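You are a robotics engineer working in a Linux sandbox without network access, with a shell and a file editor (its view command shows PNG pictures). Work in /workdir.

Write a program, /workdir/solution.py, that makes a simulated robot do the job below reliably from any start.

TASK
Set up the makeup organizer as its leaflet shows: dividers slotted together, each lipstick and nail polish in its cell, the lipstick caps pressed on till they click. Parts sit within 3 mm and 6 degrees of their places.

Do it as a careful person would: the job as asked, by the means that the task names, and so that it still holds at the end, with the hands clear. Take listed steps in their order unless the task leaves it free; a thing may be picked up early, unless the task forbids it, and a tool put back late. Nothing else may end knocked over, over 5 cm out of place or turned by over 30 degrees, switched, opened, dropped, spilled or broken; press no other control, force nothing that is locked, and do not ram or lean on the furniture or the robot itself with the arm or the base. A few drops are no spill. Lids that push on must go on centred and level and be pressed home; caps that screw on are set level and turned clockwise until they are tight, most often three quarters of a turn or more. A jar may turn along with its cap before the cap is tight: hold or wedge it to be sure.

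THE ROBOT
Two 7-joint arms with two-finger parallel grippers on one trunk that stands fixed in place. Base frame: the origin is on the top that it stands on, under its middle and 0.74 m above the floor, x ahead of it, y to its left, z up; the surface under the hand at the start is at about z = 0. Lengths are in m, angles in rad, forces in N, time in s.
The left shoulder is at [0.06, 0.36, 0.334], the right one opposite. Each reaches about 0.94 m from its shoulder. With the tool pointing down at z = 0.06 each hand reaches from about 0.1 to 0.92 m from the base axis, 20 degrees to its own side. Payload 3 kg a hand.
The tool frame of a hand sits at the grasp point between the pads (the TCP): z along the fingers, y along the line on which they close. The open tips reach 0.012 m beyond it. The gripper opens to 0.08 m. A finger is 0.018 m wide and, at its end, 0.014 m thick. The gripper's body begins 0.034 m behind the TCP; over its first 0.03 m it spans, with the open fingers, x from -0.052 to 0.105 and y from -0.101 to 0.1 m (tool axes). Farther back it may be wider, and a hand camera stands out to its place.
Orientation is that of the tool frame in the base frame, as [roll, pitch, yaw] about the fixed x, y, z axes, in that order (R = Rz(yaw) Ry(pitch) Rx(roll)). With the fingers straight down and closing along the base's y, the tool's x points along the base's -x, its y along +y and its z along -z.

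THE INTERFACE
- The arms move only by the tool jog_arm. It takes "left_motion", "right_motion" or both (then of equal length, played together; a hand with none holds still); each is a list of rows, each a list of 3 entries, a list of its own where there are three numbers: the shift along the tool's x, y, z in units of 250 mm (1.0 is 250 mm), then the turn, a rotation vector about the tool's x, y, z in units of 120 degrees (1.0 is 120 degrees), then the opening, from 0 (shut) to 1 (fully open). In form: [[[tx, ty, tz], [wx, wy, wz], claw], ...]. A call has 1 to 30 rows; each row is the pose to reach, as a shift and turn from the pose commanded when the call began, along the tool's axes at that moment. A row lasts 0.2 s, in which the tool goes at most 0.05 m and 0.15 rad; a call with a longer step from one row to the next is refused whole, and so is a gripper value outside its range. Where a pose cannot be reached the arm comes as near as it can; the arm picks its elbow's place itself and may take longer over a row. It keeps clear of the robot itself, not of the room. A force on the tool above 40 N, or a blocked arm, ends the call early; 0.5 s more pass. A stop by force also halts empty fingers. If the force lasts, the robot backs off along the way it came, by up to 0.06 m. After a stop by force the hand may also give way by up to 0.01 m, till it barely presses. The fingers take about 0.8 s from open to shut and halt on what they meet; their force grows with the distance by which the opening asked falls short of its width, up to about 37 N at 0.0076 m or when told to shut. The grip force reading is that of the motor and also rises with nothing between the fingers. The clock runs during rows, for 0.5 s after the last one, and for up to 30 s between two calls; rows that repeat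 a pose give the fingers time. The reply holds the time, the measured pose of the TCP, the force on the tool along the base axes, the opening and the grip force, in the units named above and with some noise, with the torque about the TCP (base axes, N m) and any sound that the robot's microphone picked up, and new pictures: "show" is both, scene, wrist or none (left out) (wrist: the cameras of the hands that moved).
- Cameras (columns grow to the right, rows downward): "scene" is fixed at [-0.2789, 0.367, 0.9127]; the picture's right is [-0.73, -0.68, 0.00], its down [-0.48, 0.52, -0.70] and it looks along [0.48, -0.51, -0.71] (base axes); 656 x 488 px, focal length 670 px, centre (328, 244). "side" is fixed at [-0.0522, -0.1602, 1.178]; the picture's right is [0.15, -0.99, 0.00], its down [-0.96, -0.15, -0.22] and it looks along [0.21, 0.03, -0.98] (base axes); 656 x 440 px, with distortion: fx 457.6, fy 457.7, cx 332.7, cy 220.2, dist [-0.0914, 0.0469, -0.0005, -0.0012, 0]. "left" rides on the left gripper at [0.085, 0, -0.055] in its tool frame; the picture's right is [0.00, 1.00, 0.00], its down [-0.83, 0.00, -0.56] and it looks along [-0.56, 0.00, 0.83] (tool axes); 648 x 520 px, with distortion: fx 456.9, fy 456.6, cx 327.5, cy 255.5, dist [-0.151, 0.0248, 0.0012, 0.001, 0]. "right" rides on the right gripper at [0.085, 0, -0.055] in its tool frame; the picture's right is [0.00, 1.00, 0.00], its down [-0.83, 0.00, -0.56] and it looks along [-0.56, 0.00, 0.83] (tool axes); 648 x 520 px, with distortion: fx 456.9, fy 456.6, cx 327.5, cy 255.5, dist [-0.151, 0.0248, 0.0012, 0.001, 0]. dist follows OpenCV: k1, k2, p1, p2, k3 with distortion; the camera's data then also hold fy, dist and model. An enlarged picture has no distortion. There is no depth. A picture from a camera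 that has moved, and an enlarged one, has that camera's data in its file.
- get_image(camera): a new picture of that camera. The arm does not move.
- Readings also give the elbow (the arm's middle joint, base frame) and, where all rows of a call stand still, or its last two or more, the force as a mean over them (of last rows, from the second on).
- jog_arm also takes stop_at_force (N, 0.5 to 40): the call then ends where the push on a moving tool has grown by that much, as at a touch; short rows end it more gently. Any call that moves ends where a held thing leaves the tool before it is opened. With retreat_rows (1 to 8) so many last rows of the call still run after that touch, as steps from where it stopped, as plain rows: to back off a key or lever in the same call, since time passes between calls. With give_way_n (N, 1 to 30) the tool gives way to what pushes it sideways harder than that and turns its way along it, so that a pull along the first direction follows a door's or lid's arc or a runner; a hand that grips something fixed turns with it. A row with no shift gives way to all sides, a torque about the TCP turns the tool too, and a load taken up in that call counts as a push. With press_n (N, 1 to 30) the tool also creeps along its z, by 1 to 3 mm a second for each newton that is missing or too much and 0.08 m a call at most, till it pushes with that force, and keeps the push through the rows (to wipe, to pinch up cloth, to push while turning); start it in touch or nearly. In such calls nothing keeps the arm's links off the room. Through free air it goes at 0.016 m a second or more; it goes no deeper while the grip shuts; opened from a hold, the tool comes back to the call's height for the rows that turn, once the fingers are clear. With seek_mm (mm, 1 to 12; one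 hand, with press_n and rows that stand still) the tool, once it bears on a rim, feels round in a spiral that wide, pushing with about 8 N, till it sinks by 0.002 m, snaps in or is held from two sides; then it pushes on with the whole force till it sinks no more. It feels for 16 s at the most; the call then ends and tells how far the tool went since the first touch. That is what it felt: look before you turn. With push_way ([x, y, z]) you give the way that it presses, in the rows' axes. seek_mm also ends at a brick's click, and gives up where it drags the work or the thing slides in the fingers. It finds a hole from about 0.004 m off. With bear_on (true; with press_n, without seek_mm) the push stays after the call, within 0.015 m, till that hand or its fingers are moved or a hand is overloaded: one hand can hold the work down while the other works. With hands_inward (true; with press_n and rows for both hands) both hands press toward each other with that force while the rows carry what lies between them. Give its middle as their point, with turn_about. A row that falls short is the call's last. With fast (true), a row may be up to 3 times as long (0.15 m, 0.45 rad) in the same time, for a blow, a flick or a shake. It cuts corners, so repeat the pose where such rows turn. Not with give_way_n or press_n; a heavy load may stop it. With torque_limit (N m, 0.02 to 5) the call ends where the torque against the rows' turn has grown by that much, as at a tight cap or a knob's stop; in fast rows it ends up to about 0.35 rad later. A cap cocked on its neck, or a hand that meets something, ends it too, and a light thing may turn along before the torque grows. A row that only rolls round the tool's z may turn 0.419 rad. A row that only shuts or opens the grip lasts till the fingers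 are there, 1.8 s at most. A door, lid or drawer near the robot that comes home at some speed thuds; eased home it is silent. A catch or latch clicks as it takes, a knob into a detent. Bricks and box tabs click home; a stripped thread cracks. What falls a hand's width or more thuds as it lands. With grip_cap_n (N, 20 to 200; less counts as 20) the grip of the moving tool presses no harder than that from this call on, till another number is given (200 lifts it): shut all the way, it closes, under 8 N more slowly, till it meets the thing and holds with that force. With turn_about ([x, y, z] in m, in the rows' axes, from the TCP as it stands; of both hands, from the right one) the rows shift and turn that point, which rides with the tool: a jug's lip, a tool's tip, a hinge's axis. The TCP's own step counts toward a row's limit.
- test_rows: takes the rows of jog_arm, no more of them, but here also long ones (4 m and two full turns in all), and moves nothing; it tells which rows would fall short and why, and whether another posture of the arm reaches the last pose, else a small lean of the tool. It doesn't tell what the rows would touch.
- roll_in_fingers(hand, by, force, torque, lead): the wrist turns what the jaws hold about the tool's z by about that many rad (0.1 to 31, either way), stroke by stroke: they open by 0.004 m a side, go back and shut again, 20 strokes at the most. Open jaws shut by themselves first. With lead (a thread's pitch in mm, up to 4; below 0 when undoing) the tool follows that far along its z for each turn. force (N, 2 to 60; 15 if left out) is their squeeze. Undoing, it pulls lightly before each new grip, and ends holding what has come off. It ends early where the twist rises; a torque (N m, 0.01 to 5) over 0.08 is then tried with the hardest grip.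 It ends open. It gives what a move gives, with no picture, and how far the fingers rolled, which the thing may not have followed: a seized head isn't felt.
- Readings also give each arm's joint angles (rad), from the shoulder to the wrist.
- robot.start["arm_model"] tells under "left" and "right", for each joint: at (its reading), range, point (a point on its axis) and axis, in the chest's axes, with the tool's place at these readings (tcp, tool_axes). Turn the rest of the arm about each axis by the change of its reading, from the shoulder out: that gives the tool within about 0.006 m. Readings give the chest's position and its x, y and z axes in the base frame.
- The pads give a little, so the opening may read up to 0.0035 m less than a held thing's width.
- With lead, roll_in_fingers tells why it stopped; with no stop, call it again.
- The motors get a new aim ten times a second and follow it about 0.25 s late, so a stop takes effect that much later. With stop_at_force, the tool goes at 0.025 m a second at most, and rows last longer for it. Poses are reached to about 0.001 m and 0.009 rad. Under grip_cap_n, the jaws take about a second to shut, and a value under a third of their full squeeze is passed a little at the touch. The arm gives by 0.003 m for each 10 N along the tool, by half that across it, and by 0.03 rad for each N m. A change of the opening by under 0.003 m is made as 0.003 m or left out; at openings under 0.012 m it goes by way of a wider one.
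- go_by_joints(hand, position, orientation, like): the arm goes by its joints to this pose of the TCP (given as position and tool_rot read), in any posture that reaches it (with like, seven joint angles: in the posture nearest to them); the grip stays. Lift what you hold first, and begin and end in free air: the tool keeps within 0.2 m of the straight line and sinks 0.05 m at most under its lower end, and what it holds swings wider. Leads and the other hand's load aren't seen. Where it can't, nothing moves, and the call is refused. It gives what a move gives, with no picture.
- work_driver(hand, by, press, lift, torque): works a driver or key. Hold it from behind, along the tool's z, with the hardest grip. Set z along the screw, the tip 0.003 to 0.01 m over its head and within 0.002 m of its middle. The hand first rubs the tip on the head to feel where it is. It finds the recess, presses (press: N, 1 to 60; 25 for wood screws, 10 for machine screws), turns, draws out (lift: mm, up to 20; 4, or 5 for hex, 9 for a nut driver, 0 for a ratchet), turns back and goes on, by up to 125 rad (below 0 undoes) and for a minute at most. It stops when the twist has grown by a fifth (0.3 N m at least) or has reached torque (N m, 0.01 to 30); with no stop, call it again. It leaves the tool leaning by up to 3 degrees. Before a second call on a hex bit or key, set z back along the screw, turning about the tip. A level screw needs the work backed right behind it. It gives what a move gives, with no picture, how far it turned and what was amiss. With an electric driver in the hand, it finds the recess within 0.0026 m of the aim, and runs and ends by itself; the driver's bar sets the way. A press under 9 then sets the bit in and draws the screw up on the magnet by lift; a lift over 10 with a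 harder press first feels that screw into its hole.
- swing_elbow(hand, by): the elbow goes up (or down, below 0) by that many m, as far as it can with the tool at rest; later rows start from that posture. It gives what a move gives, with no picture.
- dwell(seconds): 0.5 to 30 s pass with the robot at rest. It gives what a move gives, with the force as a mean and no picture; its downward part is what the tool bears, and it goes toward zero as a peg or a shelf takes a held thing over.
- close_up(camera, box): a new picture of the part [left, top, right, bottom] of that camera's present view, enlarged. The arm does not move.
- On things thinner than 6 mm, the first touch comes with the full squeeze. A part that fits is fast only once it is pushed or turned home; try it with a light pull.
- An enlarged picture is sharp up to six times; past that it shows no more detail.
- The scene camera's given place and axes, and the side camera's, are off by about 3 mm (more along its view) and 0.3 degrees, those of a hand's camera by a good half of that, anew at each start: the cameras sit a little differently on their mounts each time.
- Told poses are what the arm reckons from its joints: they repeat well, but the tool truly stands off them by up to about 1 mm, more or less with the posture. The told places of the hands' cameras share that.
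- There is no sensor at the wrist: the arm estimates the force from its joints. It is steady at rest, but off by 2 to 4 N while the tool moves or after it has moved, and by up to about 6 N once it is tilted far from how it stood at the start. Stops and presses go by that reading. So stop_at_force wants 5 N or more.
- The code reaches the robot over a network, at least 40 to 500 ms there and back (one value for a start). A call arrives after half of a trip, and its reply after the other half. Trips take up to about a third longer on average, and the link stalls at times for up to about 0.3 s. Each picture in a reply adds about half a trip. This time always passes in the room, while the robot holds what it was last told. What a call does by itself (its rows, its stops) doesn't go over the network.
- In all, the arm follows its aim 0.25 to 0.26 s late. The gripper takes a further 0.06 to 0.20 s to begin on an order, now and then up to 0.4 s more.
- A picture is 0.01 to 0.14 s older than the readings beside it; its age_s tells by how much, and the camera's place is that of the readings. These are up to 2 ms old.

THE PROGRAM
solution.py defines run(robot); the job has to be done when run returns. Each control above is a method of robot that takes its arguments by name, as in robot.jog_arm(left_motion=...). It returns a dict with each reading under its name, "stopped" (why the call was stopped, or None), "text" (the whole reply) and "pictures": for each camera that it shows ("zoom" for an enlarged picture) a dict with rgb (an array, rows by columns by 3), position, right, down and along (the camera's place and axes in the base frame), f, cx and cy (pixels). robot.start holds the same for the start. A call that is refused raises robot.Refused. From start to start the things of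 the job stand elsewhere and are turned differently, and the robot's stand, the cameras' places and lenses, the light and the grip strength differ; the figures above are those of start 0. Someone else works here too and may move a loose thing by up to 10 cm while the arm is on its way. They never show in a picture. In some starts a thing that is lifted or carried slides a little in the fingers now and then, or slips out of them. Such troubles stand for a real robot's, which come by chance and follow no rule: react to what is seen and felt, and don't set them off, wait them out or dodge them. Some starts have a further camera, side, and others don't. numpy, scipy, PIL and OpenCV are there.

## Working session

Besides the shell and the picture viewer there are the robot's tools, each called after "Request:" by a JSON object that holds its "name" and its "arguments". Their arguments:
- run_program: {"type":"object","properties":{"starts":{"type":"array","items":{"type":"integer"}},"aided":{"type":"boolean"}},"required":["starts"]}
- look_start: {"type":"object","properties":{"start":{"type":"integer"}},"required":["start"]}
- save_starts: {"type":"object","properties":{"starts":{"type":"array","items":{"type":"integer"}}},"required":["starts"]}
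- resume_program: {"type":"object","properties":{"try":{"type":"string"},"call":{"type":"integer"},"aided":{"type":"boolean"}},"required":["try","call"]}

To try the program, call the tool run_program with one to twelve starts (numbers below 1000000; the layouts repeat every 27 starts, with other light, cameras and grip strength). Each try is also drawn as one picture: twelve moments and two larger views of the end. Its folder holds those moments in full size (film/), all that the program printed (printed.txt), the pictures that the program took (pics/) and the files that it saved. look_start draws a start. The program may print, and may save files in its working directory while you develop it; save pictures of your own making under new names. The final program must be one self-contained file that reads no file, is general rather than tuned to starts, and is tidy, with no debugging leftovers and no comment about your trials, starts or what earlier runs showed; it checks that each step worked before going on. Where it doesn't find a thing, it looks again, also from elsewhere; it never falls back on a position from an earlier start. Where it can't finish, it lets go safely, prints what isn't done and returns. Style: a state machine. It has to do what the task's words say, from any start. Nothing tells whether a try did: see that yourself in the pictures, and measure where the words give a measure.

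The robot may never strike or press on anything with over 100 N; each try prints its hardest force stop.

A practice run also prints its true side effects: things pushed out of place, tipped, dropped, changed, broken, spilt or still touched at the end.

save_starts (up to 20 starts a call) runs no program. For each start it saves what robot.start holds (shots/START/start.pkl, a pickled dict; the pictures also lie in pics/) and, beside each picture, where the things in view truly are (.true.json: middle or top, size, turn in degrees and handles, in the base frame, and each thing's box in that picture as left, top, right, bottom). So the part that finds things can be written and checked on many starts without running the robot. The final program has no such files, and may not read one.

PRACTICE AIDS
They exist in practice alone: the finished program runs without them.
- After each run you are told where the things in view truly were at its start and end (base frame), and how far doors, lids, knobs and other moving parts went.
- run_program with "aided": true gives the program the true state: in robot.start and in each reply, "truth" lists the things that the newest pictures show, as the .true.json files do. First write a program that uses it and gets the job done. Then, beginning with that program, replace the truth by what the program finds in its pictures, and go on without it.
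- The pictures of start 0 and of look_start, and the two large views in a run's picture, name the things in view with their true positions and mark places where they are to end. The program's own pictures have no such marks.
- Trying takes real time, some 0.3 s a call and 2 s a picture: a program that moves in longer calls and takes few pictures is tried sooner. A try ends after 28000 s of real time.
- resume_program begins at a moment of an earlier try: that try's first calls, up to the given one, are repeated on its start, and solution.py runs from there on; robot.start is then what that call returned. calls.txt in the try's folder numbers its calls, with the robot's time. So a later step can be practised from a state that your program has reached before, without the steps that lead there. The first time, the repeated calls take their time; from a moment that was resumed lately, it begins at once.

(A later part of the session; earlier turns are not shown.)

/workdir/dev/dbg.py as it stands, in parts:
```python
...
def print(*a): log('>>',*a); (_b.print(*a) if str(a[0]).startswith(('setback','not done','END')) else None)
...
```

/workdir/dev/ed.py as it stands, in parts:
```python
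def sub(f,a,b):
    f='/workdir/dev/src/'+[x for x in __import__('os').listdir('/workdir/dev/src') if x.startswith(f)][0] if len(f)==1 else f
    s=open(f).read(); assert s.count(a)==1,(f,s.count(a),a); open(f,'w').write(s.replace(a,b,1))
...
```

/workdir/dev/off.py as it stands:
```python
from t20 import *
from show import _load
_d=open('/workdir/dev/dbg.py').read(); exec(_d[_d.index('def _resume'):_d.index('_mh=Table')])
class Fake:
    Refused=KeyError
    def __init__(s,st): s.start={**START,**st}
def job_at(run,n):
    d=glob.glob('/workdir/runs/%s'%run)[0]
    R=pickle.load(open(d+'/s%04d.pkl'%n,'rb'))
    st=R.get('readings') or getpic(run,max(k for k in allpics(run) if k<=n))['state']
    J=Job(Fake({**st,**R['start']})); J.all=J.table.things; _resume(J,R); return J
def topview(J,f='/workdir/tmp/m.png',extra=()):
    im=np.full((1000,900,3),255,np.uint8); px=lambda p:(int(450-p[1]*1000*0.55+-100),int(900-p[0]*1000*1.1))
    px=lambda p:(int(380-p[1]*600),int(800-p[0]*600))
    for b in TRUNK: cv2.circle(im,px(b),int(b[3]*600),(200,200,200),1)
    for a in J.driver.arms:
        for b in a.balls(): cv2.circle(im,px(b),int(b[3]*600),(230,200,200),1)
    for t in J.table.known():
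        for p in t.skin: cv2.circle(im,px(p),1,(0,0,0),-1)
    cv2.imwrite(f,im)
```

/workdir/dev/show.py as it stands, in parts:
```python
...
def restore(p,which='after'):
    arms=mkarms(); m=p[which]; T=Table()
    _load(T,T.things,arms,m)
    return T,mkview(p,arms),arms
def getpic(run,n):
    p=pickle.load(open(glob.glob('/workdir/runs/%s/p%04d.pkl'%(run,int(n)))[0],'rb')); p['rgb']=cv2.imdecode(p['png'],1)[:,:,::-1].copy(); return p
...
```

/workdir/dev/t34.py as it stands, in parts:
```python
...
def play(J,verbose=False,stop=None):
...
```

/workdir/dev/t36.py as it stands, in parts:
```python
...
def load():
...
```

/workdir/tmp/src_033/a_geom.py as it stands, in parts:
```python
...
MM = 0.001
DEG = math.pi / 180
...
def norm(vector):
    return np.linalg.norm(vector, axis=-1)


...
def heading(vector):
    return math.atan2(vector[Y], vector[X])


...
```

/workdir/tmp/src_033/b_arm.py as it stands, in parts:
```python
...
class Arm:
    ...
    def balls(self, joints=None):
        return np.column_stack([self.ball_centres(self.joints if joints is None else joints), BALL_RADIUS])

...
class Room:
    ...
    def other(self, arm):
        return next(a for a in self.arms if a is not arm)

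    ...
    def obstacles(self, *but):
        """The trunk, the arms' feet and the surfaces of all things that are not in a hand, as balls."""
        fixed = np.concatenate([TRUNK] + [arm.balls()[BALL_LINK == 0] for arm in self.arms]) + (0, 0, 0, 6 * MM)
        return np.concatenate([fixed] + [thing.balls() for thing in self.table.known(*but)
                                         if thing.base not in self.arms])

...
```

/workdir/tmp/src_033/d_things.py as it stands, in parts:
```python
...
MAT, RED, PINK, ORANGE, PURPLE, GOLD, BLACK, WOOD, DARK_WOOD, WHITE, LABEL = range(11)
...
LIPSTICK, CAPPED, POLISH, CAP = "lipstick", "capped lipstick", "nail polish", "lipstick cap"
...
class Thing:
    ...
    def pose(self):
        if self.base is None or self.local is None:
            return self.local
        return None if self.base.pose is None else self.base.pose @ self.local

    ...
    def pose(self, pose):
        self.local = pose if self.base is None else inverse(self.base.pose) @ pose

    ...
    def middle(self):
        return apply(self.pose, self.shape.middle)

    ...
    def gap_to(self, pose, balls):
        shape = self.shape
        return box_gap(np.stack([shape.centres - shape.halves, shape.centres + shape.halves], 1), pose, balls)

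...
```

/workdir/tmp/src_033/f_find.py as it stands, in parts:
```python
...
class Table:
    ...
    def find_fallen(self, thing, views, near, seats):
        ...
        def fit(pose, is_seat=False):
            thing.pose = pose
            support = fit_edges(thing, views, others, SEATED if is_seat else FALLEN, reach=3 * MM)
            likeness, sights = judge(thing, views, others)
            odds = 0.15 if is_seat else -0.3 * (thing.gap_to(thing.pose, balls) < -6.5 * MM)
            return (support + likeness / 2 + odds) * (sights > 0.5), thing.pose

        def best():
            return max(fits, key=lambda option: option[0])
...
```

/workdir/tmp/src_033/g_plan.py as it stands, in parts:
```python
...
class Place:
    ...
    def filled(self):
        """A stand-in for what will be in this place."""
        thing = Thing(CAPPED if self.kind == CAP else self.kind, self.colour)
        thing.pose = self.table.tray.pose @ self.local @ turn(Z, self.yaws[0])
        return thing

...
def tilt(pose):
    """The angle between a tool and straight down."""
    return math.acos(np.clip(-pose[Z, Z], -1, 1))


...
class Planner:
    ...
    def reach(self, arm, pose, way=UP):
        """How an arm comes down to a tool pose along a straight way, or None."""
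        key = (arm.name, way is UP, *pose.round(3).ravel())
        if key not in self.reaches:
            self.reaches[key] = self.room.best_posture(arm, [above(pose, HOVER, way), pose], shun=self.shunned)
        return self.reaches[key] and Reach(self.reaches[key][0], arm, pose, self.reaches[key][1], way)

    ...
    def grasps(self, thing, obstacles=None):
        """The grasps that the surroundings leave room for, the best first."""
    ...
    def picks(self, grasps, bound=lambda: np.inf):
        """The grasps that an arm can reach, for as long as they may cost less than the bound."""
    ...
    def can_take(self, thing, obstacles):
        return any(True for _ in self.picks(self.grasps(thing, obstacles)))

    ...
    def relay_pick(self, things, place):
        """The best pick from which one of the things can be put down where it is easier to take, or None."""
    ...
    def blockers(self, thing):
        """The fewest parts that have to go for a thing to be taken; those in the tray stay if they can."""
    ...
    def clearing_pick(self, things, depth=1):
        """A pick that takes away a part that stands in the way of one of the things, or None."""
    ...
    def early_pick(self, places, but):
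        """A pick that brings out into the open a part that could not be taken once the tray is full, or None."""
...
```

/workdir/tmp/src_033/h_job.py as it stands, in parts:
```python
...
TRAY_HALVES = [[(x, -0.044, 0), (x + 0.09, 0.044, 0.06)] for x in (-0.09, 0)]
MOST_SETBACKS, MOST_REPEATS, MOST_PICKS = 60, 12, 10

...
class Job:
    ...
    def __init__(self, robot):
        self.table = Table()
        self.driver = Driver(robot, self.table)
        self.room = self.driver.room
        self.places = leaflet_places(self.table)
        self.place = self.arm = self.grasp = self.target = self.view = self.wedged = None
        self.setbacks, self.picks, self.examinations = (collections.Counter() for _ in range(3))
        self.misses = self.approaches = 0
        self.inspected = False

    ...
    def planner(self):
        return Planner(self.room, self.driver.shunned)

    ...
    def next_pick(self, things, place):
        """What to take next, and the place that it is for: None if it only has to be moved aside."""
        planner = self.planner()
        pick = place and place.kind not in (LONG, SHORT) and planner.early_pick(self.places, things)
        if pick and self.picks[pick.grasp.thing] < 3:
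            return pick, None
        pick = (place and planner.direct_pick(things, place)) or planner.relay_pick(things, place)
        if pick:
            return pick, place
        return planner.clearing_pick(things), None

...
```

```bash
cd /workdir/dev; cat t34.py show.py; ./lg 033_start164 729 792 | cut -c1-200 | grep -v ' jog ' | head -60; ls /workdir/runs/033_start164 | grep -v '^[ps][0-9]'
```

```text
# teleport the rest of the job from a saved state; optional random re-placement of one cap
from off import *
import multiprocessing as mp
def play(J,verbose=False,stop=None):
    T=J.table; out=[]
    for step in range(40):
        place=next((p for p in J.places if not p.is_done()),None)
        if place is None or (stop and stop()): return True,out
        placed=[p.occupant() for p in J.places]; things=[p for p in place.parts if p in T.parts and p not in placed]
        t0=time.time()
        try: pick,pl=J.next_pick(things,place)
        except Setback as e: return False,out+[str(e)]
        if pick is None: return False,out+['no way']
        th=pick.grasp.thing; arm=pick.reach.arm; P=J.planner(); J.picks[th]+=1
        put=pl and P.put_in(arm,pick.grasp,pl)
        if put:
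            th.put_on(T.tray,pl.nearest_pose(th))
            if pl.kind==CAP: T.parts.remove(th); pl.lipstick.become(CAPPED)
            if verbose or pick.cost>4: out.append('%s %.1f'%(th.name[-8:],pick.cost))
        else:
            use,put=P.put_aside(arm,pick.grasp,pl)
            if put is None: return False,out+['no put']
            th.put_on(None,put.pose@pick.grasp.hold)
            out.append('%s%s %s w%.0f c%.1f/%.1f u%.1f up%.0f (%.0fs)'%('EARLY/CLEAR '*(pl is None),th.name[-8:],arm.name[0],pick.grasp.width*1e3,pick.cost,put.cost,use,th.pose[2,2],time.time()-t0))
    return False,out+['endless']
def first_state(run):
    for f in sorted(glob.glob('/workdir/runs/%s/s*.pkl'%run)):
        R=pickle.load(open(f,'rb'))
        if R['state']=='approach': return int(f[-8:-4])
def whole(run):
    J=job_at(run,first_state(run))
    for p in J.table.parts: p.examined=True
    if J.table.high[0]==0.69: J.table.high[0]=J.table.leaflet.skin[:,0].max()+0.05
    t0=time.time(); ok,out=play(J); return run,ok,'%.0fs'%(time.time()-t0),out
if __name__=='__main__':
    with mp.Pool(2) as P:
        for r in P.imap(whole,sys.argv[1:]): print(*r,flush=True)
from lib import *
import sys
_d=open('/workdir/dev/dbg.py').read(); exec(_d[_d.index('def _load'):_d.index('def _resume')])
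def restore(p,which='after'):
    arms=mkarms(); m=p[which]; T=Table()
    _load(T,T.things,arms,m)
    return T,mkview(p,arms),arms
def getpic(run,n):
    p=pickle.load(open(glob.glob('/workdir/runs/%s/p%04d.pkl'%(run,int(n)))[0],'rb')); p['rgb']=cv2.imdecode(p['png'],1)[:,:,::-1].copy(); return p
if __name__=='__main__':
    ims=[];labs=[]; run=sys.argv[1]
    for a in sys.argv[2:]:
        if '_' in a: run=a; continue
        a=a.split(':'); n=a[0].rstrip('br'); p=getpic(run,n); T,v,arms=restore(p,'before' if 'b' in a[0] else 'after')
        box=tuple(map(int,a[1].split(','))) if len(a)>1 else (0,0,648,520)
        ims.append(overlay(v,[] if 'r' in a[0] else [t for t in T.known() if t.kind!=LEAFLET],box=box,k=700/(box[2]-box[0]))); labs.append(a[0]+' '+p['tag'])
    mont(ims,'/workdir/tmp/m.png',min(len(ims),2 if len(ims)<5 else 3),1 if len(ims)<5 else 0.75,labs)
729 fit red capped lipstick s=0.80 d[0.3 -0.3 -0.1](-0.0) vs [-0.4 -0.5 -0.4] tilt 0/0
CHOOSE #729 [1452s]
APPROACH #729 [1452s] cap left tilt 38
734 fit cap s=0.04 d[-1.7 -0.9 0.0](0.0) vs [127.7 -66.1 0.0] tilt 90/90
734 fit cap s=0.03 d[0.4 -0.5 -0.0](0.2) vs [131.6 -68.0 -0.0] tilt 90/90
737 fit cap s=0.05 d[-1.6 -0.4 0.0](-0.7) vs [127.9 -65.6 0.0] tilt 90/90
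737 >> setback: the cap could not be seen
RECOVER #737 [1474s]
CHOOSE #739 [1479s]
APPROACH #739 [1479s] cap right tilt 38
749 fit cap s=0.03 d[1.1 0.5 -0.0](0.1) vs [132.7 -67.5 -0.0] tilt 90/90
749 fit cap s=0.02 d[-0.2 -0.1 0.0](0.0) vs [129.2 -65.3 0.0] tilt 90/90
752 fit cap s=0.03 d[-1.2 0.1 0.0](-0.3) vs [130.3 -67.9 0.0] tilt 90/90
752 >> setback: the cap could not be seen
RECOVER #752 [1510s]
CHOOSE #754 [1515s]
APPROACH #754 [1515s] cap right tilt 46
757 fit cap s=0.02 d[0.1 0.5 -0.0](0.0) vs [131.7 -67.4 -0.0] tilt 90/90
757 fit cap s=0.02 d[0.2 -0.9 -0.0](-0.1) vs [129.4 -66.2 -0.0] tilt 90/90
760 fit cap s=0.02 d[-0.3 0.0 0.0](0.5) vs [131.3 -67.9 -0.0] tilt 90/90
760 >> setback: the cap could not be seen
RECOVER #760 [1532s]
CHOOSE #762 [1537s]
762 LOST cap
SEARCH #762 [1537s]
765 LOST cap
776 FALLEN cap ('[-171.2 -19.3 12.3]', 'up', array([-1.   , -0.013, -0.   ]), ' vs [0.4 -0.5 0.0] tilt 90/90')
791 FALLEN cap None
calls.txt
film
film.png
log.txt
pics
printed.txt
solution.py
```

```bash
cd /workdir/dev; export OMP_NUM_THREADS=1; cat > /tmp/a.py <<'E'
from t34 import *
run='033_start164'
for f in sorted(glob.glob('/workdir/runs/%s/p*.pkl'%run)):
    n=int(f[-8:-4])
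    if n in (20,) or 300<n<345 or 400<n<421 or 585<=n<=655 or 725<n<800:
        p=pickle.load(open(f,'rb'))
        T,v,arms=restore(getpic(run,n),'after')
        caps=[None if t.pose is None else np.round(t.middle[:2]*1e3).astype(int).tolist() for t in T.parts if t.kind==CAP]
        tr=[np.round(np.array(t['centre'][:2])*1e3).astype(int).tolist() for t in (p['truth'] or []) if 'cap' in t['name']]
        print(n,p['tag'],caps,'| truth',tr)
E
./py /tmp/a.py | awk '{k=$0; sub(/^[0-9]+ /,"",k); if(k!=l) print; l=k}'
```

```text
303 approach [[266, -426], [271, -572], [334, -223], [424, -288]] | truth [[266, -424], [273, -571], [421, -283]]
314 carry [[266, -426], [271, -572], [334, -223], [424, -288]] | truth [[266, -424], [273, -571], [421, -283]]
321 search [[266, -426], [271, -572], None, [424, -288]] | truth [[266, -424], [273, -571], [421, -283]]
420 search [[266, -426], [271, -572], [422, -284], [424, -288]] | truth [[266, -424], [273, -571], [421, -283]]
585 check [[266, -426], [271, -572], [422, -284], [424, -288]] | truth [[266, -424], [273, -571], [421, -283]]
594 examine [[266, -424], [271, -572], [422, -284], [424, -288]] | truth [[266, -424], [273, -571], [421, -283]]
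602 examine [[266, -424], [273, -571], [422, -284], [424, -288]] | truth [[266, -424], [273, -571], [421, -283]]
609 examine [[266, -424], [273, -571], [421, -284], [424, -288]] | truth [[266, -424], [273, -571], [421, -283]]
611 examine [[266, -424], [273, -571], [421, -284], [421, -284]] | truth [[266, -424], [273, -571], [421, -283]]
618 approach [[267, -425], [273, -571], [421, -284], [421, -284]] | truth [[266, -424], [273, -571], [421, -283]]
622 approach [[266, -424], [273, -571], [421, -284], [421, -284]] | truth [[266, -424], [273, -571], [421, -283]]
629 carry [[266, -424], [273, -571], [421, -284], [421, -284]] | truth [[266, -424], [273, -571], [421, -283]]
641 search [None, [273, -571], [421, -284], [421, -284]] | truth [[292, -216], [273, -571], [421, -283]]
648 search [[291, -216], [273, -571], [421, -284], [421, -284]] | truth [[292, -216], [273, -571], [421, -283]]
650 examine [[292, -217], [273, -571], [421, -284], [421, -284]] | truth [[292, -216], [273, -571], [421, -283]]
728 press [[273, -571], [422, -283], [420, -281]] | truth [[291, -216], [273, -571], [309, -107]]
734 approach [[273, -571], [423, -284], [420, -281]] | truth [[291, -216], [273, -571], [309, -107]]
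757 approach [[273, -571], [423, -284], [420, -282]] | truth [[291, -216], [273, -571], [309, -107]]
765 search [[273, -571], None, None] | truth [[291, -216], [273, -571], [309, -107]]
776 search [[273, -571], [291, -217], None] | truth [[291, -216], [273, -571], [309, -107]]
```

```bash
cd /workdir/dev; for s in 160 168; do echo == $s; ./lg 033_start$s 0 3000 'setback|FALLEN|APPROACH|dev |END|INSERT|SET_DOWN|DRAW' | cut -c1-170 | tail -42 | head -30; done; cat off.py | head -40
```

```text
== 160
SET_DOWN #780 [1466s] cap left tilt 0
APPROACH #789 [1480s] cap left tilt 46
INSERT #807 [1513s] cap left tilt 44
808 >> dev drop cap insert [0.0 0.0 -0.0]
809 >> setback: dev drop cap
828 FALLEN cap ('[59.3 -19.6 64.2]', 'up', array([-0.   , -0.002,  1.   ]), ' vs [-17.1 35.1 0.8] tilt 0/0')
APPROACH #845 [1584s] red nail polish left tilt 12
INSERT #862 [1621s] red nail polish left tilt 12
APPROACH #876 [1643s] pink nail polish left tilt 0
INSERT #893 [1673s] pink nail polish left tilt 0
APPROACH #907 [1696s] orange nail polish left tilt 12
INSERT #925 [1738s] orange nail polish left tilt 12
APPROACH #939 [1763s] purple nail polish left tilt 12
INSERT #961 [1812s] purple nail polish left tilt 12
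962 >> dev drop purple nail polish insert [18.4 -23.7 -0.0]
963 >> setback: dev drop nail polish
980 FALLEN purple nail polish ('[-14.4 -102.6 15.4]', 'up', array([-0.996, -0.079, -0.037]), ' vs [0.2 -0.2 -0.7] tilt 92/90')
APPROACH #980 [1847s] red capped lipstick left tilt 0
SET_DOWN #996 [1882s] red capped lipstick left tilt 0
APPROACH #1005 [1897s] red capped lipstick left tilt 0
INSERT #1021 [1928s] red capped lipstick left tilt 0
APPROACH #1035 [1952s] red capped lipstick left tilt 0
SET_DOWN #1050 [1980s] red capped lipstick left tilt 0
APPROACH #1059 [1995s] red capped lipstick left tilt 0
INSERT #1075 [2025s] red capped lipstick left tilt 0
APPROACH #1089 [2050s] red capped lipstick left tilt 0
SET_DOWN #1105 [2079s] red capped lipstick left tilt 0
APPROACH #1114 [2093s] red capped lipstick left tilt 0
INSERT #1130 [2124s] red capped lipstick left tilt 0
APPROACH #1144 [2149s] red capped lipstick left tilt 0
== 168
INSERT #982 [1741s] red nail polish left tilt 0
APPROACH #996 [1765s] pink nail polish right tilt 12
INSERT #1015 [1804s] pink nail polish right tilt 12
APPROACH #1029 [1825s] orange nail polish left tilt 0
INSERT #1050 [1860s] orange nail polish left tilt 0
1051 >> dev drop orange nail polish insert [-29.4 -6.0 -0.0]
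1052 >> setback: dev drop nail polish
1065 FALLEN orange nail polish ('[52.5 82.5 16.7]', 'up', array([-1.,  0., -0.]), ' vs [-0.1 0.9 -0.1] tilt 90/90')
1065 >> setback: no way to take the orange nail polish
DRAW_OUT #1065 [1882s]
1101 FALLEN orange nail polish ('[46.1 84.7 16.7]', 'up', array([-1.,  0., -0.]), ' vs [0.4 0.5 -0.1] tilt 90/90')
APPROACH #1101 [1966s] pink nail polish left tilt 0
SET_DOWN #1118 [2007s] pink nail polish left tilt 0
APPROACH #1127 [2021s] pink nail polish left tilt 0
INSERT #1144 [2047s] pink nail polish left tilt 0
DRAW_OUT #1158 [2069s]
1185 FALLEN orange nail polish ('[41.5 86.2 16.2]', 'up', array([-1.,  0., -0.]), ' vs [-0.3 0.2 -0.1] tilt 90/90')
APPROACH #1185 [2117s] pink nail polish left tilt 0
SET_DOWN #1202 [2158s] pink nail polish left tilt 0
APPROACH #1211 [2171s] purple capped lipstick left tilt 0
SET_DOWN #1227 [2203s] purple capped lipstick left tilt 0
APPROACH #1236 [2217s] purple capped lipstick left tilt 0
INSERT #1253 [2248s] purple capped lipstick left tilt 0
APPROACH #1267 [2269s] pink nail polish left tilt 0
INSERT #1286 [2312s] pink nail polish left tilt 0
APPROACH #1300 [2333s] pink nail polish left tilt 0
SET_DOWN #1319 [2374s] pink nail polish left tilt 0
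APPROACH #1328 [2388s] pink nail polish left tilt 0
INSERT #1347 [2430s] pink nail polish left tilt 0
APPROACH #1361 [2451s] pink nail polish left tilt 0
from t20 import *
from show import _load
_d=open('/workdir/dev/dbg.py').read(); exec(_d[_d.index('def _resume'):_d.index('_mh=Table')])
class Fake:
    Refused=KeyError
    def __init__(s,st): s.start={**START,**st}
def job_at(run,n):
    d=glob.glob('/workdir/runs/%s'%run)[0]
    R=pickle.load(open(d+'/s%04d.pkl'%n,'rb'))
    st=R.get('readings') or getpic(run,max(k for k in allpics(run) if k<=n))['state']
    J=Job(Fake({**st,**R['start']})); J.all=J.table.things; _resume(J,R); return J
def topview(J,f='/workdir/tmp/m.png',extra=()):
    im=np.full((1000,900,3),255,np.uint8); px=lambda p:(int(450-p[1]*1000*0.55+-100),int(900-p[0]*1000*1.1))
    px=lambda p:(int(380-p[1]*600),int(800-p[0]*600))
    for b in TRUNK: cv2.circle(im,px(b),int(b[3]*600),(200,200,200),1)
    for a in J.driver.arms:
        for b in a.balls(): cv2.circle(im,px(b),int(b[3]*600),(230,200,200),1)
    for t in J.table.known():
        for p in t.skin: cv2.circle(im,px(p),1,(0,0,0),-1)
    cv2.imwrite(f,im)
```

View /workdir/runs/033_start164/film.png

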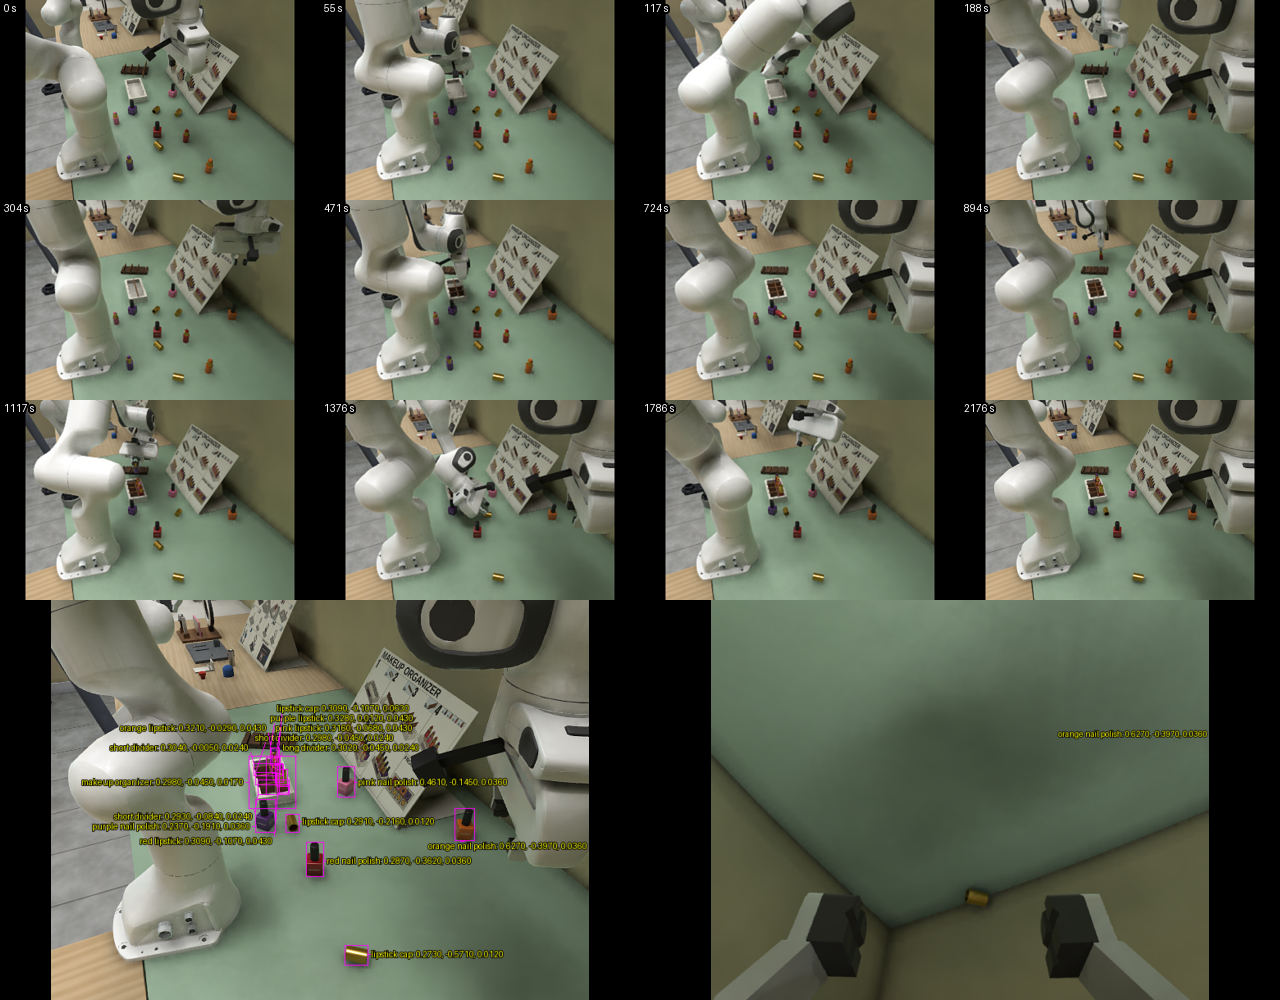

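```bash
cd /workdir/dev; export OMP_NUM_THREADS=1; cat > /tmp/a.py <<'E'
from t34 import *
for run,n in (('033_start160',1005),('033_start168',1127),('033_start168',1236),('033_start168',1328)):
    J=job_at(run,n); P=J.planner(); T=J.table
    loose=[p for p in T.parts if p.base is None]
    later=np.concatenate([P.room.obstacles(*loose)]+[pl.filled().balls() for pl in J.places])
    print(run,n)
    for p in loose:
        t0=time.time()
        g=P.grasps(p); pk=list(itertools.islice(P.picks(g),5))
        print('  ',p.name,p.middle.round(3),'later',P.can_take(p,later),'now',len(g),[(round(x.cost,1),x.reach.arm.name) for x in pk],'relay',P.relay_pick([p],None) is not None,'blockers',[b.name for b in P.blockers(p)], round(time.time()-t0))
E
./py /tmp/a.py; cat src/b_arm.py | sed -n '/^class Room/,$p'
```

```text
033_start160 1005
   purple nail polish [ 0.254 -0.094  0.015] later False now 0 [] relay False blockers ['pink capped lipstick'] 3
   red capped lipstick [ 0.4   -0.025  0.035] later True now 273 [(np.float64(1.0), 'left'), (np.float64(0.1), 'right'), (np.float64(0.0), 'left'), (np.float64(1.1), 'right'), (np.float64(0.1), 'left')] relay True blockers [] 3
033_start168 1127
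   pink nail polish [ 0.2   -0.1    0.035] later True now 502 [(np.float64(0.2), 'left'), (np.float64(2.4), 'right'), (np.float64(0.5), 'left'), (np.float64(2.3), 'right'), (np.float64(0.4), 'left')] relay True blockers [] 13
   orange nail polish [ 0.454 -0.103  0.016] later False now 0 [] relay False blockers [] 4
   purple nail polish [ 0.271 -0.503  0.035] later True now 516 [(np.float64(4.9), 'right'), (np.float64(4.8), 'right'), (np.float64(4.9), 'right'), (np.float64(4.8), 'right'), (np.float64(4.9), 'right')] relay True blockers [] 3
033_start168 1236
   pink nail polish [ 0.2   -0.1    0.035] later True now 506 [(np.float64(0.2), 'left'), (np.float64(3.2), 'right'), (np.float64(0.5), 'left'), (np.float64(2.3), 'right'), (np.float64(0.4), 'left')] relay True blockers [] 12
   orange nail polish [ 0.455 -0.097  0.016] later False now 1 [(np.float64(2.6), 'left'), (np.float64(2.8), 'right')] relay True blockers [] 8
   purple nail polish [ 0.271 -0.503  0.035] later True now 516 [(np.float64(4.9), 'right'), (np.float64(4.8), 'right'), (np.float64(4.9), 'right'), (np.float64(4.8), 'right'), (np.float64(4.9), 'right')] relay True blockers [] 3
   purple capped lipstick [ 0.375 -0.275  0.035] later True now 268 [(np.float64(0.0), 'left'), (np.float64(1.5), 'right'), (np.float64(0.6), 'left'), (np.float64(1.5), 'right'), (np.float64(0.1), 'left')] relay True blockers [] 4
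033_start168 1328
   pink nail polish [ 0.2   -0.099  0.035] later True now 503 [(np.float64(0.4), 'left'), (np.float64(2.3), 'right'), (np.float64(0.4), 'left'), (np.float64(2.5), 'right'), (np.float64(0.2), 'left')] relay True blockers [] 13
   orange nail polish [ 0.455 -0.097  0.016] later False now 0 [] relay False blockers ['purple capped lipstick'] 8
   purple nail polish [ 0.271 -0.503  0.035] later True now 516 [(np.float64(4.9), 'right'), (np.float64(4.8), 'right'), (np.float64(4.9), 'right'), (np.float64(4.8), 'right'), (np.float64(4.9), 'right')] relay True blockers [] 3
class Room:
    """Distances between the robot and everything else."""

    def __init__(self, arms, table):
        self.arms, self.table = arms, table

    def other(self, arm):
        return next(a for a in self.arms if a is not arm)

    @property
    def floor(self):
        """How low a hand may go: it stays high until the leaflet has been found."""
        return ABOVE_LEAFLET if self.table.leaflet.pose is None else 0.0

    def obstacles(self, *but):
        """The trunk, the arms' feet and the surfaces of all things that are not in a hand, as balls."""
        fixed = np.concatenate([TRUNK] + [arm.balls()[BALL_LINK == 0] for arm in self.arms]) + (0, 0, 0, 6 * MM)
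        return np.concatenate([fixed] + [thing.balls() for thing in self.table.known(*but)
                                         if thing.base not in self.arms])

    def hand_gap(self, pose, opening, balls):
        """The least distance of a hand from the balls and the edge of the work space."""
        boxes = hand_boxes(opening)
        corners = apply(pose, box_corners(boxes))
        return min(box_gap(boxes, pose, balls), self.table.inside(corners).min())

    def hand_height(self, pose, opening):
        return apply(pose, box_corners(hand_boxes(opening)))[:, Z].min() - self.floor

    def arm_gap(self, arm, joints, other_joints=None):
        """For each posture, the least distance of the links from the robot itself and from the room."""
        centres = arm.ball_centres(joints)
        first, second = OWN_PAIRS.T
        gaps = [norm(centres[:, first] - centres[:, second]) - OWN_BERTH[first] - OWN_BERTH[second]]
        centres, radii = centres[:, BALL_LINK >= 2], BALL_RADIUS[BALL_LINK >= 2]
        links = BALL_LINK[BALL_LINK >= 2] < 7
        balls = np.concatenate([TRUNK + (0, 0, 0, 8 * MM), self.other(arm).balls(other_joints)])
        balls[len(TRUNK):, 3] = OTHER_BERTH
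        flat = centres.reshape(-1, 3)
        squares = (flat ** 2).sum(1)[:, None] + (balls[:, :3] ** 2).sum(1) - 2 * flat @ balls[:, :3].T
        gaps.append((np.sqrt(np.maximum(squares, 0)) - balls[:, 3]).min(1).reshape(len(joints), -1) - radii)
        lowest = np.maximum(ABOVE_THINGS, self.floor * (centres[:, links, X] > 0.3))
        gaps.append(centres[:, links, Z] - radii[links] - lowest)
        gaps.append(self.table.inside(centres) - radii + 0.015)
        if self.table.leaflet.pose is not None:
            gaps.append(self.table.leaflet.distance(centres[:, links]) - radii[links] - 0.005)
        return np.concatenate(gaps, 1).min(1)

    def best_posture(self, arm, poses, other_joints=PARKED, shun=()):
        """The easiest way for an arm to run straight through the poses: (cost, first joints) or None.

        The last pose is the tightest, so the search begins there and works back.
        """
        joints = arm.postures(poses[-1])
        cost = arm.strain(joints)
        order = np.argsort(cost)[arm.joint_room(joints[np.argsort(cost)]) > 0.04]
        if not len(order):
            return None
        joints, cost = joints[order], cost[order]
        gap = self.arm_gap(arm, joints, other_joints)
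        keep = np.flatnonzero(gap > ARM_MARGIN)
        keep = keep[::max(1, len(keep) // 24)]
        joints, cost, gap = joints[keep], cost[keep], gap[keep]
        for later, earlier in zip(poses[:0:-1], poses[-2::-1]):
            for pose in line_between(later, earlier, 0.04):
                if not len(joints):
                    return None
                moved, arrived = arm.follow(joints, pose)
                gap = np.minimum(gap, self.arm_gap(arm, moved, other_joints))
                keep = (arrived & (gap > ARM_MARGIN) & (arm.joint_room(moved) > 0.03)
                        & (abs(moved - joints).max(1) < 0.6))
                joints, cost, gap = moved[keep], np.maximum(cost, arm.strain(moved))[keep], gap[keep]
        cost = cost + 40 * np.maximum(0.04 - gap, 0)
        shun = [bad for name, bad in shun if name == arm.name]
        failures = sum(norm(twist_between(arm.tool_at(bad), poses[0]) * np.repeat([1, 0.1], 3)) < 0.03 for bad in shun)
        cost += failures if failures < 3 else np.inf
        for bad in shun:
            cost[abs(joints - bad).max(1) < 0.25] = np.inf
        if not np.isfinite(cost).any():
            return None
        return cost.min(), joints[cost.argmin()]


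class Route:
    """A search for a way through free air from where an arm is to a posture. Each attempt gives another way."""

    def __init__(self, room, arm, goal, attempt):
        self.room, self.arm, self.attempt = room, arm, attempt
        self.balls = room.obstacles()
        self.ends = np.array([arm.joints, goal])
        poses = [arm.tool_at(joints) for joints in self.ends]
        self.end_places = np.array([pose[:3, 3] for pose in poses])
        self.end_arm_gaps = room.arm_gap(arm, self.ends)
        self.end_hand_gaps = np.array([self.hand_gap(pose) for pose in poses])

    def hand_gap(self, pose):
        load, opening = self.arm.load, max(self.arm.opening, self.arm.gap)
        gap = min(self.room.hand_gap(pose, opening, self.balls), self.room.hand_height(pose, opening) - 0.03)
        return gap if load is None else min(gap, load.gap_to(pose @ load.local, self.balls))

    def is_clear(self, start, end):
        """Whether the arm can go between two postures with all joints turning evenly.

        Only near the two ends of the route may it come as close to anything as it is there.
        """
        count = max(3, math.ceil(abs(end - start).max() / 0.04))
        joints = np.linspace(start, end, count)
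        needed = (self.end_arm_gaps + 0.01 * norm(joints[:, None] - self.ends)).min(1)
        if (self.room.arm_gap(self.arm, joints) < np.minimum(needed, ARM_MARGIN + 0.005) - 0.002).any():
            return False
        poses = self.arm.tool_at(joints)
        places = poses[:, :3, 3]
        if places[:, Z].min() < min(places[0, Z], places[-1, Z]) - 0.035:
            return False
        needed = (self.end_hand_gaps + 0.15 * norm(places[:, None] - self.end_places)).min(1)
        return all(self.hand_gap(pose) > min(least, HAND_MARGIN) - 0.002 for pose, least in zip(poses, needed))

    def raised(self, joints):
        """A posture and those that bring the hand straight up from it."""
        arm, chain = self.arm, [joints]
        for rise in (0.03, 0.05, 0.07):
            higher, arrived = arm.follow(chain[-1][None], shift(z=rise) @ arm.tool_at(chain[-1]))
            if not (arrived[0] and arm.joint_room(higher[0]) > 0.02 and self.is_clear(chain[-1], higher[0])):
                break
            chain.append(higher[0])
        return chain

    def steps(self):
        """The postures to go through, each a short way from the last, or None. A load is kept low."""
        corners = self.find()
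        if corners is None:
            return None
        path, stride = [self.ends[0]], (0.9, 0.6, 1.4)[self.attempt % 3]
        for corner in corners:
            count = math.ceil(norm((corner - path[-1]) * JOINT_WEIGHTS) / stride)
            path += list(np.linspace(path[-1], corner, count + 1)[1:])
        for k in 2 * list(range(1, len(path) - 1)) if self.arm.load and not self.attempt else ():
            path[k] = self.lowered(*path[k - 1:k + 2])
        return path[1:]

    def lowered(self, before, joints, after):
        pose = self.arm.tool_at(joints)
        excess = pose[Z, 3] - self.end_places[:, Z].min()
        for share in (1, 0.6, 0.3) if excess > 0.01 else ():
            (lower,), (arrived,) = self.arm.follow(joints[None], above(pose, -share * excess))
            if (arrived and self.arm.strain(lower) < self.arm.strain(joints) + 0.3
                    and self.is_clear(before, lower) and self.is_clear(lower, after)):
                return lower
        return joints

    def find(self):
        start, goal = self.ends
        if self.attempt > 1 and self.is_clear(start, READY) and self.is_clear(READY, goal):
            return [READY, goal]
        if self.is_clear(start, goal):
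            return [goal]
        trees = [[(joints, k - 1) for k, joints in enumerate(self.raised(end))] for end in self.ends]
        random, limits = np.random.default_rng(self.attempt), self.arm.limits
        grown = trees
        for count in range(500):
            for tree in grown:
                facing = trees[tree is trees[0]]
                nearest = self.nearest(facing, tree[-1][0])
                if self.is_clear(tree[-1][0], facing[nearest][0]):
                    path = self.branch(tree, len(tree) - 1)[::-1] + self.branch(facing, nearest)
                    return self.shorten(path if tree is trees[0] else path[::-1])
            middle = (READY, start, goal, start + (goal - start) * random.random())[count % 4]
            aim = np.clip(middle + random.normal(0, min(0.02 * count, 0.7), 7), *(limits + (0.1, -0.1)).T)
            grown = [tree for tree in trees if self.grow(tree, aim)]
        return None

    def grow(self, tree, aim):
        nearest = self.nearest(tree, aim)
        origin = tree[nearest][0]
        for reach in (1.2, 0.4):
            joints = origin + (aim - origin) * min(1, reach / max(norm(aim - origin), 1e-6))
            if self.arm.tool_at(joints)[Z, 3] > 0.15 and self.is_clear(origin, joints):
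                tree.append((joints, nearest))
                return True
        return False

    @staticmethod
    def nearest(tree, joints):
        return int(norm((np.array([node[0] for node in tree]) - joints) * JOINT_WEIGHTS).argmin())

    @staticmethod
    def branch(tree, index):
        found = []
        while index >= 0:
            joints, index = tree[index]
            found.append(joints)
        return found

    def shorten(self, path):
        kept, index = [], 0
        while index < len(path) - 1:
            index = next((k for k in range(len(path) - 1, index + 1, -1) if self.is_clear(path[index], path[k])),
                         index + 1)
            kept.append(path[index])
        return kept
```

```bash
cd /workdir/dev; export OMP_NUM_THREADS=1; cat > /tmp/a.py <<'E'
from t34 import *
run,n='033_start160',1005
J=job_at(run,n); P=J.planner(); T=J.table
pol=[p for p in T.parts if p.name=='purple nail polish'][0]
print([b.name for b in P.blockers(pol)])
pk=P.clearing_pick([pol]); print(pk and pk.grasp.thing.name)
pk=P.early_pick(J.places,[]); print(pk and pk.grasp.thing.name)
print(play(J,True))
for run,n in (('033_start168',1127),('033_start168',1236)):
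    J=job_at(run,n); print(play(J,True))
E
./py /tmp/a.py; grep -c 'APPROACH.*pink lipstick' /workdir/runs/033_start160/log.txt; cat t52.py
```

```text
['pink capped lipstick']
pink capped lipstick
pink capped lipstick
(False, ['EARLY/CLEAR lipstick l w24 c0.5/0.3 u2.0 up1 (5s)', 'lipstick 0.2', 'EARLY/CLEAR lipstick l w24 c0.1/0.1 u2.0 up1 (5s)', 'lipstick 0.3', 'lipstick 0.9', 'EARLY/CLEAR lipstick l w24 c0.6/0.1 u2.0 up1 (4s)', 'EARLY/CLEAR lipstick l w24 c0.6/0.3 u2.0 up1 (5s)', 'lipstick 0.2', 'lipstick 0.9', 'EARLY/CLEAR lipstick l w24 c0.6/0.1 u2.0 up1 (4s)', 'lipstick 0.6', 'EARLY/CLEAR lipstick l w24 c0.6/0.1 u2.0 up1 (4s)', 'lipstick 0.6', 'EARLY/CLEAR lipstick l w24 c0.6/0.1 u2.0 up1 (5s)', 'lipstick 0.6', 'EARLY/CLEAR lipstick l w24 c0.6/0.1 u2.0 up1 (4s)', 'lipstick 0.6', 'EARLY/CLEAR lipstick l w24 c0.6/0.1 u2.0 up1 (4s)', 'lipstick 0.6', 'EARLY/CLEAR lipstick l w24 c0.6/0.1 u2.0 up1 (4s)', 'lipstick 0.6', 'EARLY/CLEAR lipstick l w24 c0.6/0.1 u2.0 up1 (5s)', 'lipstick 0.6', 'EARLY/CLEAR lipstick l w24 c0.6/0.1 u2.0 up1 (5s)', 'lipstick 0.6', 'EARLY/CLEAR lipstick l w24 c0.6/0.1 u2.0 up1 (4s)', 'lipstick 0.6', 'EARLY/CLEAR lipstick l w24 c0.6/0.1 u2.0 up1 (4s)', 'lipstick 0.6', 'EARLY/CLEAR lipstick l w24 c0.6/0.1 u2.0 up1 (4s)', 'lipstick 0.6', 'EARLY/CLEAR lipstick l w24 c0.6/0.1 u2.0 up1 (4s)', 'lipstick 0.6', 'EARLY/CLEAR lipstick l w24 c0.6/0.1 u2.0 up1 (5s)', 'lipstick 0.6', 'EARLY/CLEAR lipstick l w24 c0.6/0.1 u2.0 up1 (5s)', 'lipstick 0.6', 'EARLY/CLEAR lipstick l w24 c0.6/0.1 u2.0 up1 (4s)', 'lipstick 0.6', 'EARLY/CLEAR lipstick l w24 c0.6/0.1 u2.0 up1 (4s)', 'endless'])
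(False, ['l polish 0.8', 'no way'])
(True, ['EARLY/CLEAR l polish l w32 c4.1/1.3 u2.0 up0 (5s)', 'lipstick 0.3', 'l polish 0.8', 'l polish l w32 c3.0/1.8 u1.0 up0 (43s)', 'l polish r w17 c1.0/1.2 u2.0 up1 (5s)', 'l polish 0.8', 'l polish 2.2'])
6
from t34 import *
def last_state(run):
    return int(sorted(glob.glob('/workdir/runs/%s/s*.pkl'%run))[-1][-8:-4])
def one(a):
    run,name=a; J=job_at(run,last_state(run)); T=J.table; P=J.planner(); room=J.room
    c=[t for t in T.parts if t.name==name and t.base is None]
    th=min(c,key=lambda t:norm(t.middle-T.tray.middle)) if 'cap' not in name or '119' in run else min(c,key=lambda t:t.middle[0])
    print(run,name,th.middle,'axis',th.pose[:3,2],'tray',T.tray.middle,heading(T.tray.pose[:3,0])/DEG)
    for lab,ob in (('all',room.obstacles()),('noparts',room.obstacles(*[p for p in T.parts if not p.is_divider])),('bare',room.obstacles(*T.things))):
        g=P.grasps(th,ob); print('  ',lab,len(g),len(list(P.picks(g))),[(round(tilt(x.pose)/DEG),round(x.width*1e3)) for x in g[:6]])
    print('   blockers',[b.name for b in P.blockers(th)]); d=P.draw(th); print('   draw',d and (d[0].arm.name,tilt(d[0].pose)/DEG,d[0].pose[:3,3],d[1]))
for a in (('029_start116','purple lipstick'),('029_start119','lipstick cap'),('029_start121','pink lipstick'),('029_start111','lipstick cap'),('028_start104','short divider'),('028_start105','long divider')): one(a)
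    
```

```bash
cd /workdir/dev; export OMP_NUM_THREADS=1; cat > /tmp/e.py <<'E'
from ed import *
sub('h',"""        self.setbacks, self.picks, self.examinations = (collections.Counter() for _ in range(3))
""","""        self.setbacks, self.picks, self.early_picks, self.examinations = (collections.Counter() for _ in range(4))
""")
sub('h',"""        if pick and self.picks[pick.grasp.thing] < 3:
            return pick, None
""","""        if pick and self.early_picks[pick.grasp.thing] < MOST_EARLY_PICKS:
            self.early_picks[pick.grasp.thing] += 1
            return pick, None
""")
sub('h',"MOST_SETBACKS, MOST_REPEATS, MOST_PICKS = 60, 12, 10","MOST_SETBACKS, MOST_REPEATS, MOST_PICKS, MOST_EARLY_PICKS = 60, 12, 12, 4")
sub('f',"""            odds = 0.15 if is_seat else -0.3 * (thing.gap_to(thing.pose, balls) < -6.5 * MM)
            return (support + likeness / 2 + odds) * (sights > 0.5), thing.pose
""","""            odds = 0.15 if is_seat else -0.3 * (thing.gap_to(thing.pose, balls) < -6.5 * MM)
            is_double = any(other.name == thing.name and norm(other.middle - thing.middle) < 12 * MM for other in others)
            return (support + likeness / 2 + odds) * (sights > 0.5 and not is_double), thing.pose
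""")
E
./py /tmp/e.py; cat py ed.py; cat > /tmp/a.py <<'E'
from t34 import *
run,n='033_start160',1005
J=job_at(run,n); P=J.planner(); T=J.table
pol=[p for p in T.parts if p.name=='purple nail polish'][0]
caps={p.colour:p for p in T.parts if p.kind==CAPPED}
print(pol.middle,pol.pose[:3,2],T.tray.middle,heading(T.tray.pose[:3,0])/DEG)
for rem in (('RED',),('RED','PINK'),('PINK',),('RED','PINK','ORANGE'),('RED','PINK','ORANGE','PURPLE')):
    ob=P.room.obstacles(*[caps[globals()[c]] for c in rem]+([caps[RED]] if 0 else []))
    g=P.grasps(pol,ob); print(rem,len(g),[(round(x.cost,1),round(tilt(x.grasp.pose)/DEG),round(x.grasp.width*1e3)) for x in P.picks(g)][:6])
print(play(J,True))
E
./py /tmp/a.py
```

```text
#!/bin/bash
cd /workdir/dev; PYTHONPATH=.:$PYTHONPATH python3 "$@"
def sub(f,a,b):
    f='/workdir/dev/src/'+[x for x in __import__('os').listdir('/workdir/dev/src') if x.startswith(f)][0] if len(f)==1 else f
    s=open(f).read(); assert s.count(a)==1,(f,s.count(a),a); open(f,'w').write(s.replace(a,b,1))
def cut(f,a,b,new):
    f='/workdir/dev/src/'+[x for x in __import__('os').listdir('/workdir/dev/src') if x.startswith(f)][0] if len(f)==1 else f
    s=open(f).read(); assert s.count(a)==1,(f,s.count(a),a); i=s.index(a); j=s.index(b,i+1) if b else len(s); open(f,'w').write(s[:i]+new+s[j:])
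[ 0.254 -0.094  0.015] [-0.999  0.025 -0.037] [ 0.155 -0.126  0.015] 115.82488872845735
('RED',) 0 []
('RED', 'PINK') 3 [(np.float64(0.5), 0, 17), (np.float64(1.8), 0, 17), (np.float64(0.8), 12, 17), (np.float64(1.5), 12, 17), (np.float64(1.1), 12, 17), (np.float64(1.8), 12, 17)]
('PINK',) 3 [(np.float64(0.5), 0, 17), (np.float64(1.8), 0, 17), (np.float64(0.8), 12, 17), (np.float64(1.5), 12, 17), (np.float64(1.1), 12, 17), (np.float64(1.8), 12, 17)]
('RED', 'PINK', 'ORANGE') 6 [(np.float64(0.4), 0, 17), (np.float64(1.8), 0, 17), (np.float64(1.0), 12, 17), (np.float64(2.2), 12, 17), (np.float64(0.8), 12, 17), (np.float64(1.5), 12, 17)]
('RED', 'PINK', 'ORANGE', 'PURPLE') 7 [(np.float64(0.4), 0, 17), (np.float64(1.8), 0, 17), (np.float64(1.0), 12, 17), (np.float64(2.2), 12, 17), (np.float64(0.8), 12, 17), (np.float64(1.5), 12, 17)]
(False, ['EARLY/CLEAR lipstick l w24 c0.5/0.3 u2.0 up1 (5s)', 'lipstick 0.2', 'EARLY/CLEAR lipstick l w24 c0.1/0.1 u2.0 up1 (5s)', 'lipstick 0.3', 'EARLY/CLEAR lipstick l w24 c0.1/0.1 u2.0 up1 (5s)', 'lipstick 0.2', 'EARLY/CLEAR lipstick l w24 c0.1/0.1 u2.0 up1 (5s)', 'lipstick 0.3', 'EARLY/CLEAR lipstick l w24 c0.1/0.1 u2.0 up1 (5s)', 'lipstick 0.2', 'lipstick 0.9', 'EARLY/CLEAR lipstick l w24 c0.6/0.1 u2.0 up1 (4s)', 'EARLY/CLEAR lipstick l w24 c0.6/0.3 u2.0 up1 (5s)', 'lipstick 0.2', 'lipstick 0.9', 'EARLY/CLEAR lipstick l w24 c0.6/0.1 u2.0 up1 (4s)', 'EARLY/CLEAR lipstick l w24 c0.6/0.3 u2.0 up1 (5s)', 'lipstick 0.2', 'lipstick 0.9', 'EARLY/CLEAR lipstick l w24 c0.6/0.1 u2.0 up1 (4s)', 'EARLY/CLEAR lipstick l w24 c0.6/0.3 u2.0 up1 (5s)', 'lipstick 0.2', 'lipstick 0.9', 'EARLY/CLEAR lipstick l w24 c0.6/0.1 u2.0 up1 (4s)', 'lipstick 0.6', 'EARLY/CLEAR lipstick l w24 c0.6/0.1 u2.0 up1 (4s)', 'lipstick 0.6', 'EARLY/CLEAR lipstick l w24 c0.6/0.1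 u2.0 up1 (5s)', 'lipstick 0.6', 'EARLY/CLEAR lipstick l w24 c0.6/0.1 u2.0 up1 (4s)', 'lipstick 0.6', 'EARLY/CLEAR lipstick l w24 c0.6/0.1 u2.0 up1 (4s)', 'lipstick 0.6', 'EARLY/CLEAR lipstick l w24 c0.6/0.1 u2.0 up1 (4s)', 'lipstick 0.6', 'EARLY/CLEAR lipstick l w24 c0.6/0.1 u2.0 up1 (4s)', 'lipstick 0.6', 'EARLY/CLEAR lipstick l w24 c0.6/0.1 u2.0 up1 (4s)', 'lipstick 0.6', 'EARLY/CLEAR lipstick l w24 c0.6/0.1 u2.0 up1 (4s)', 'endless'])
```

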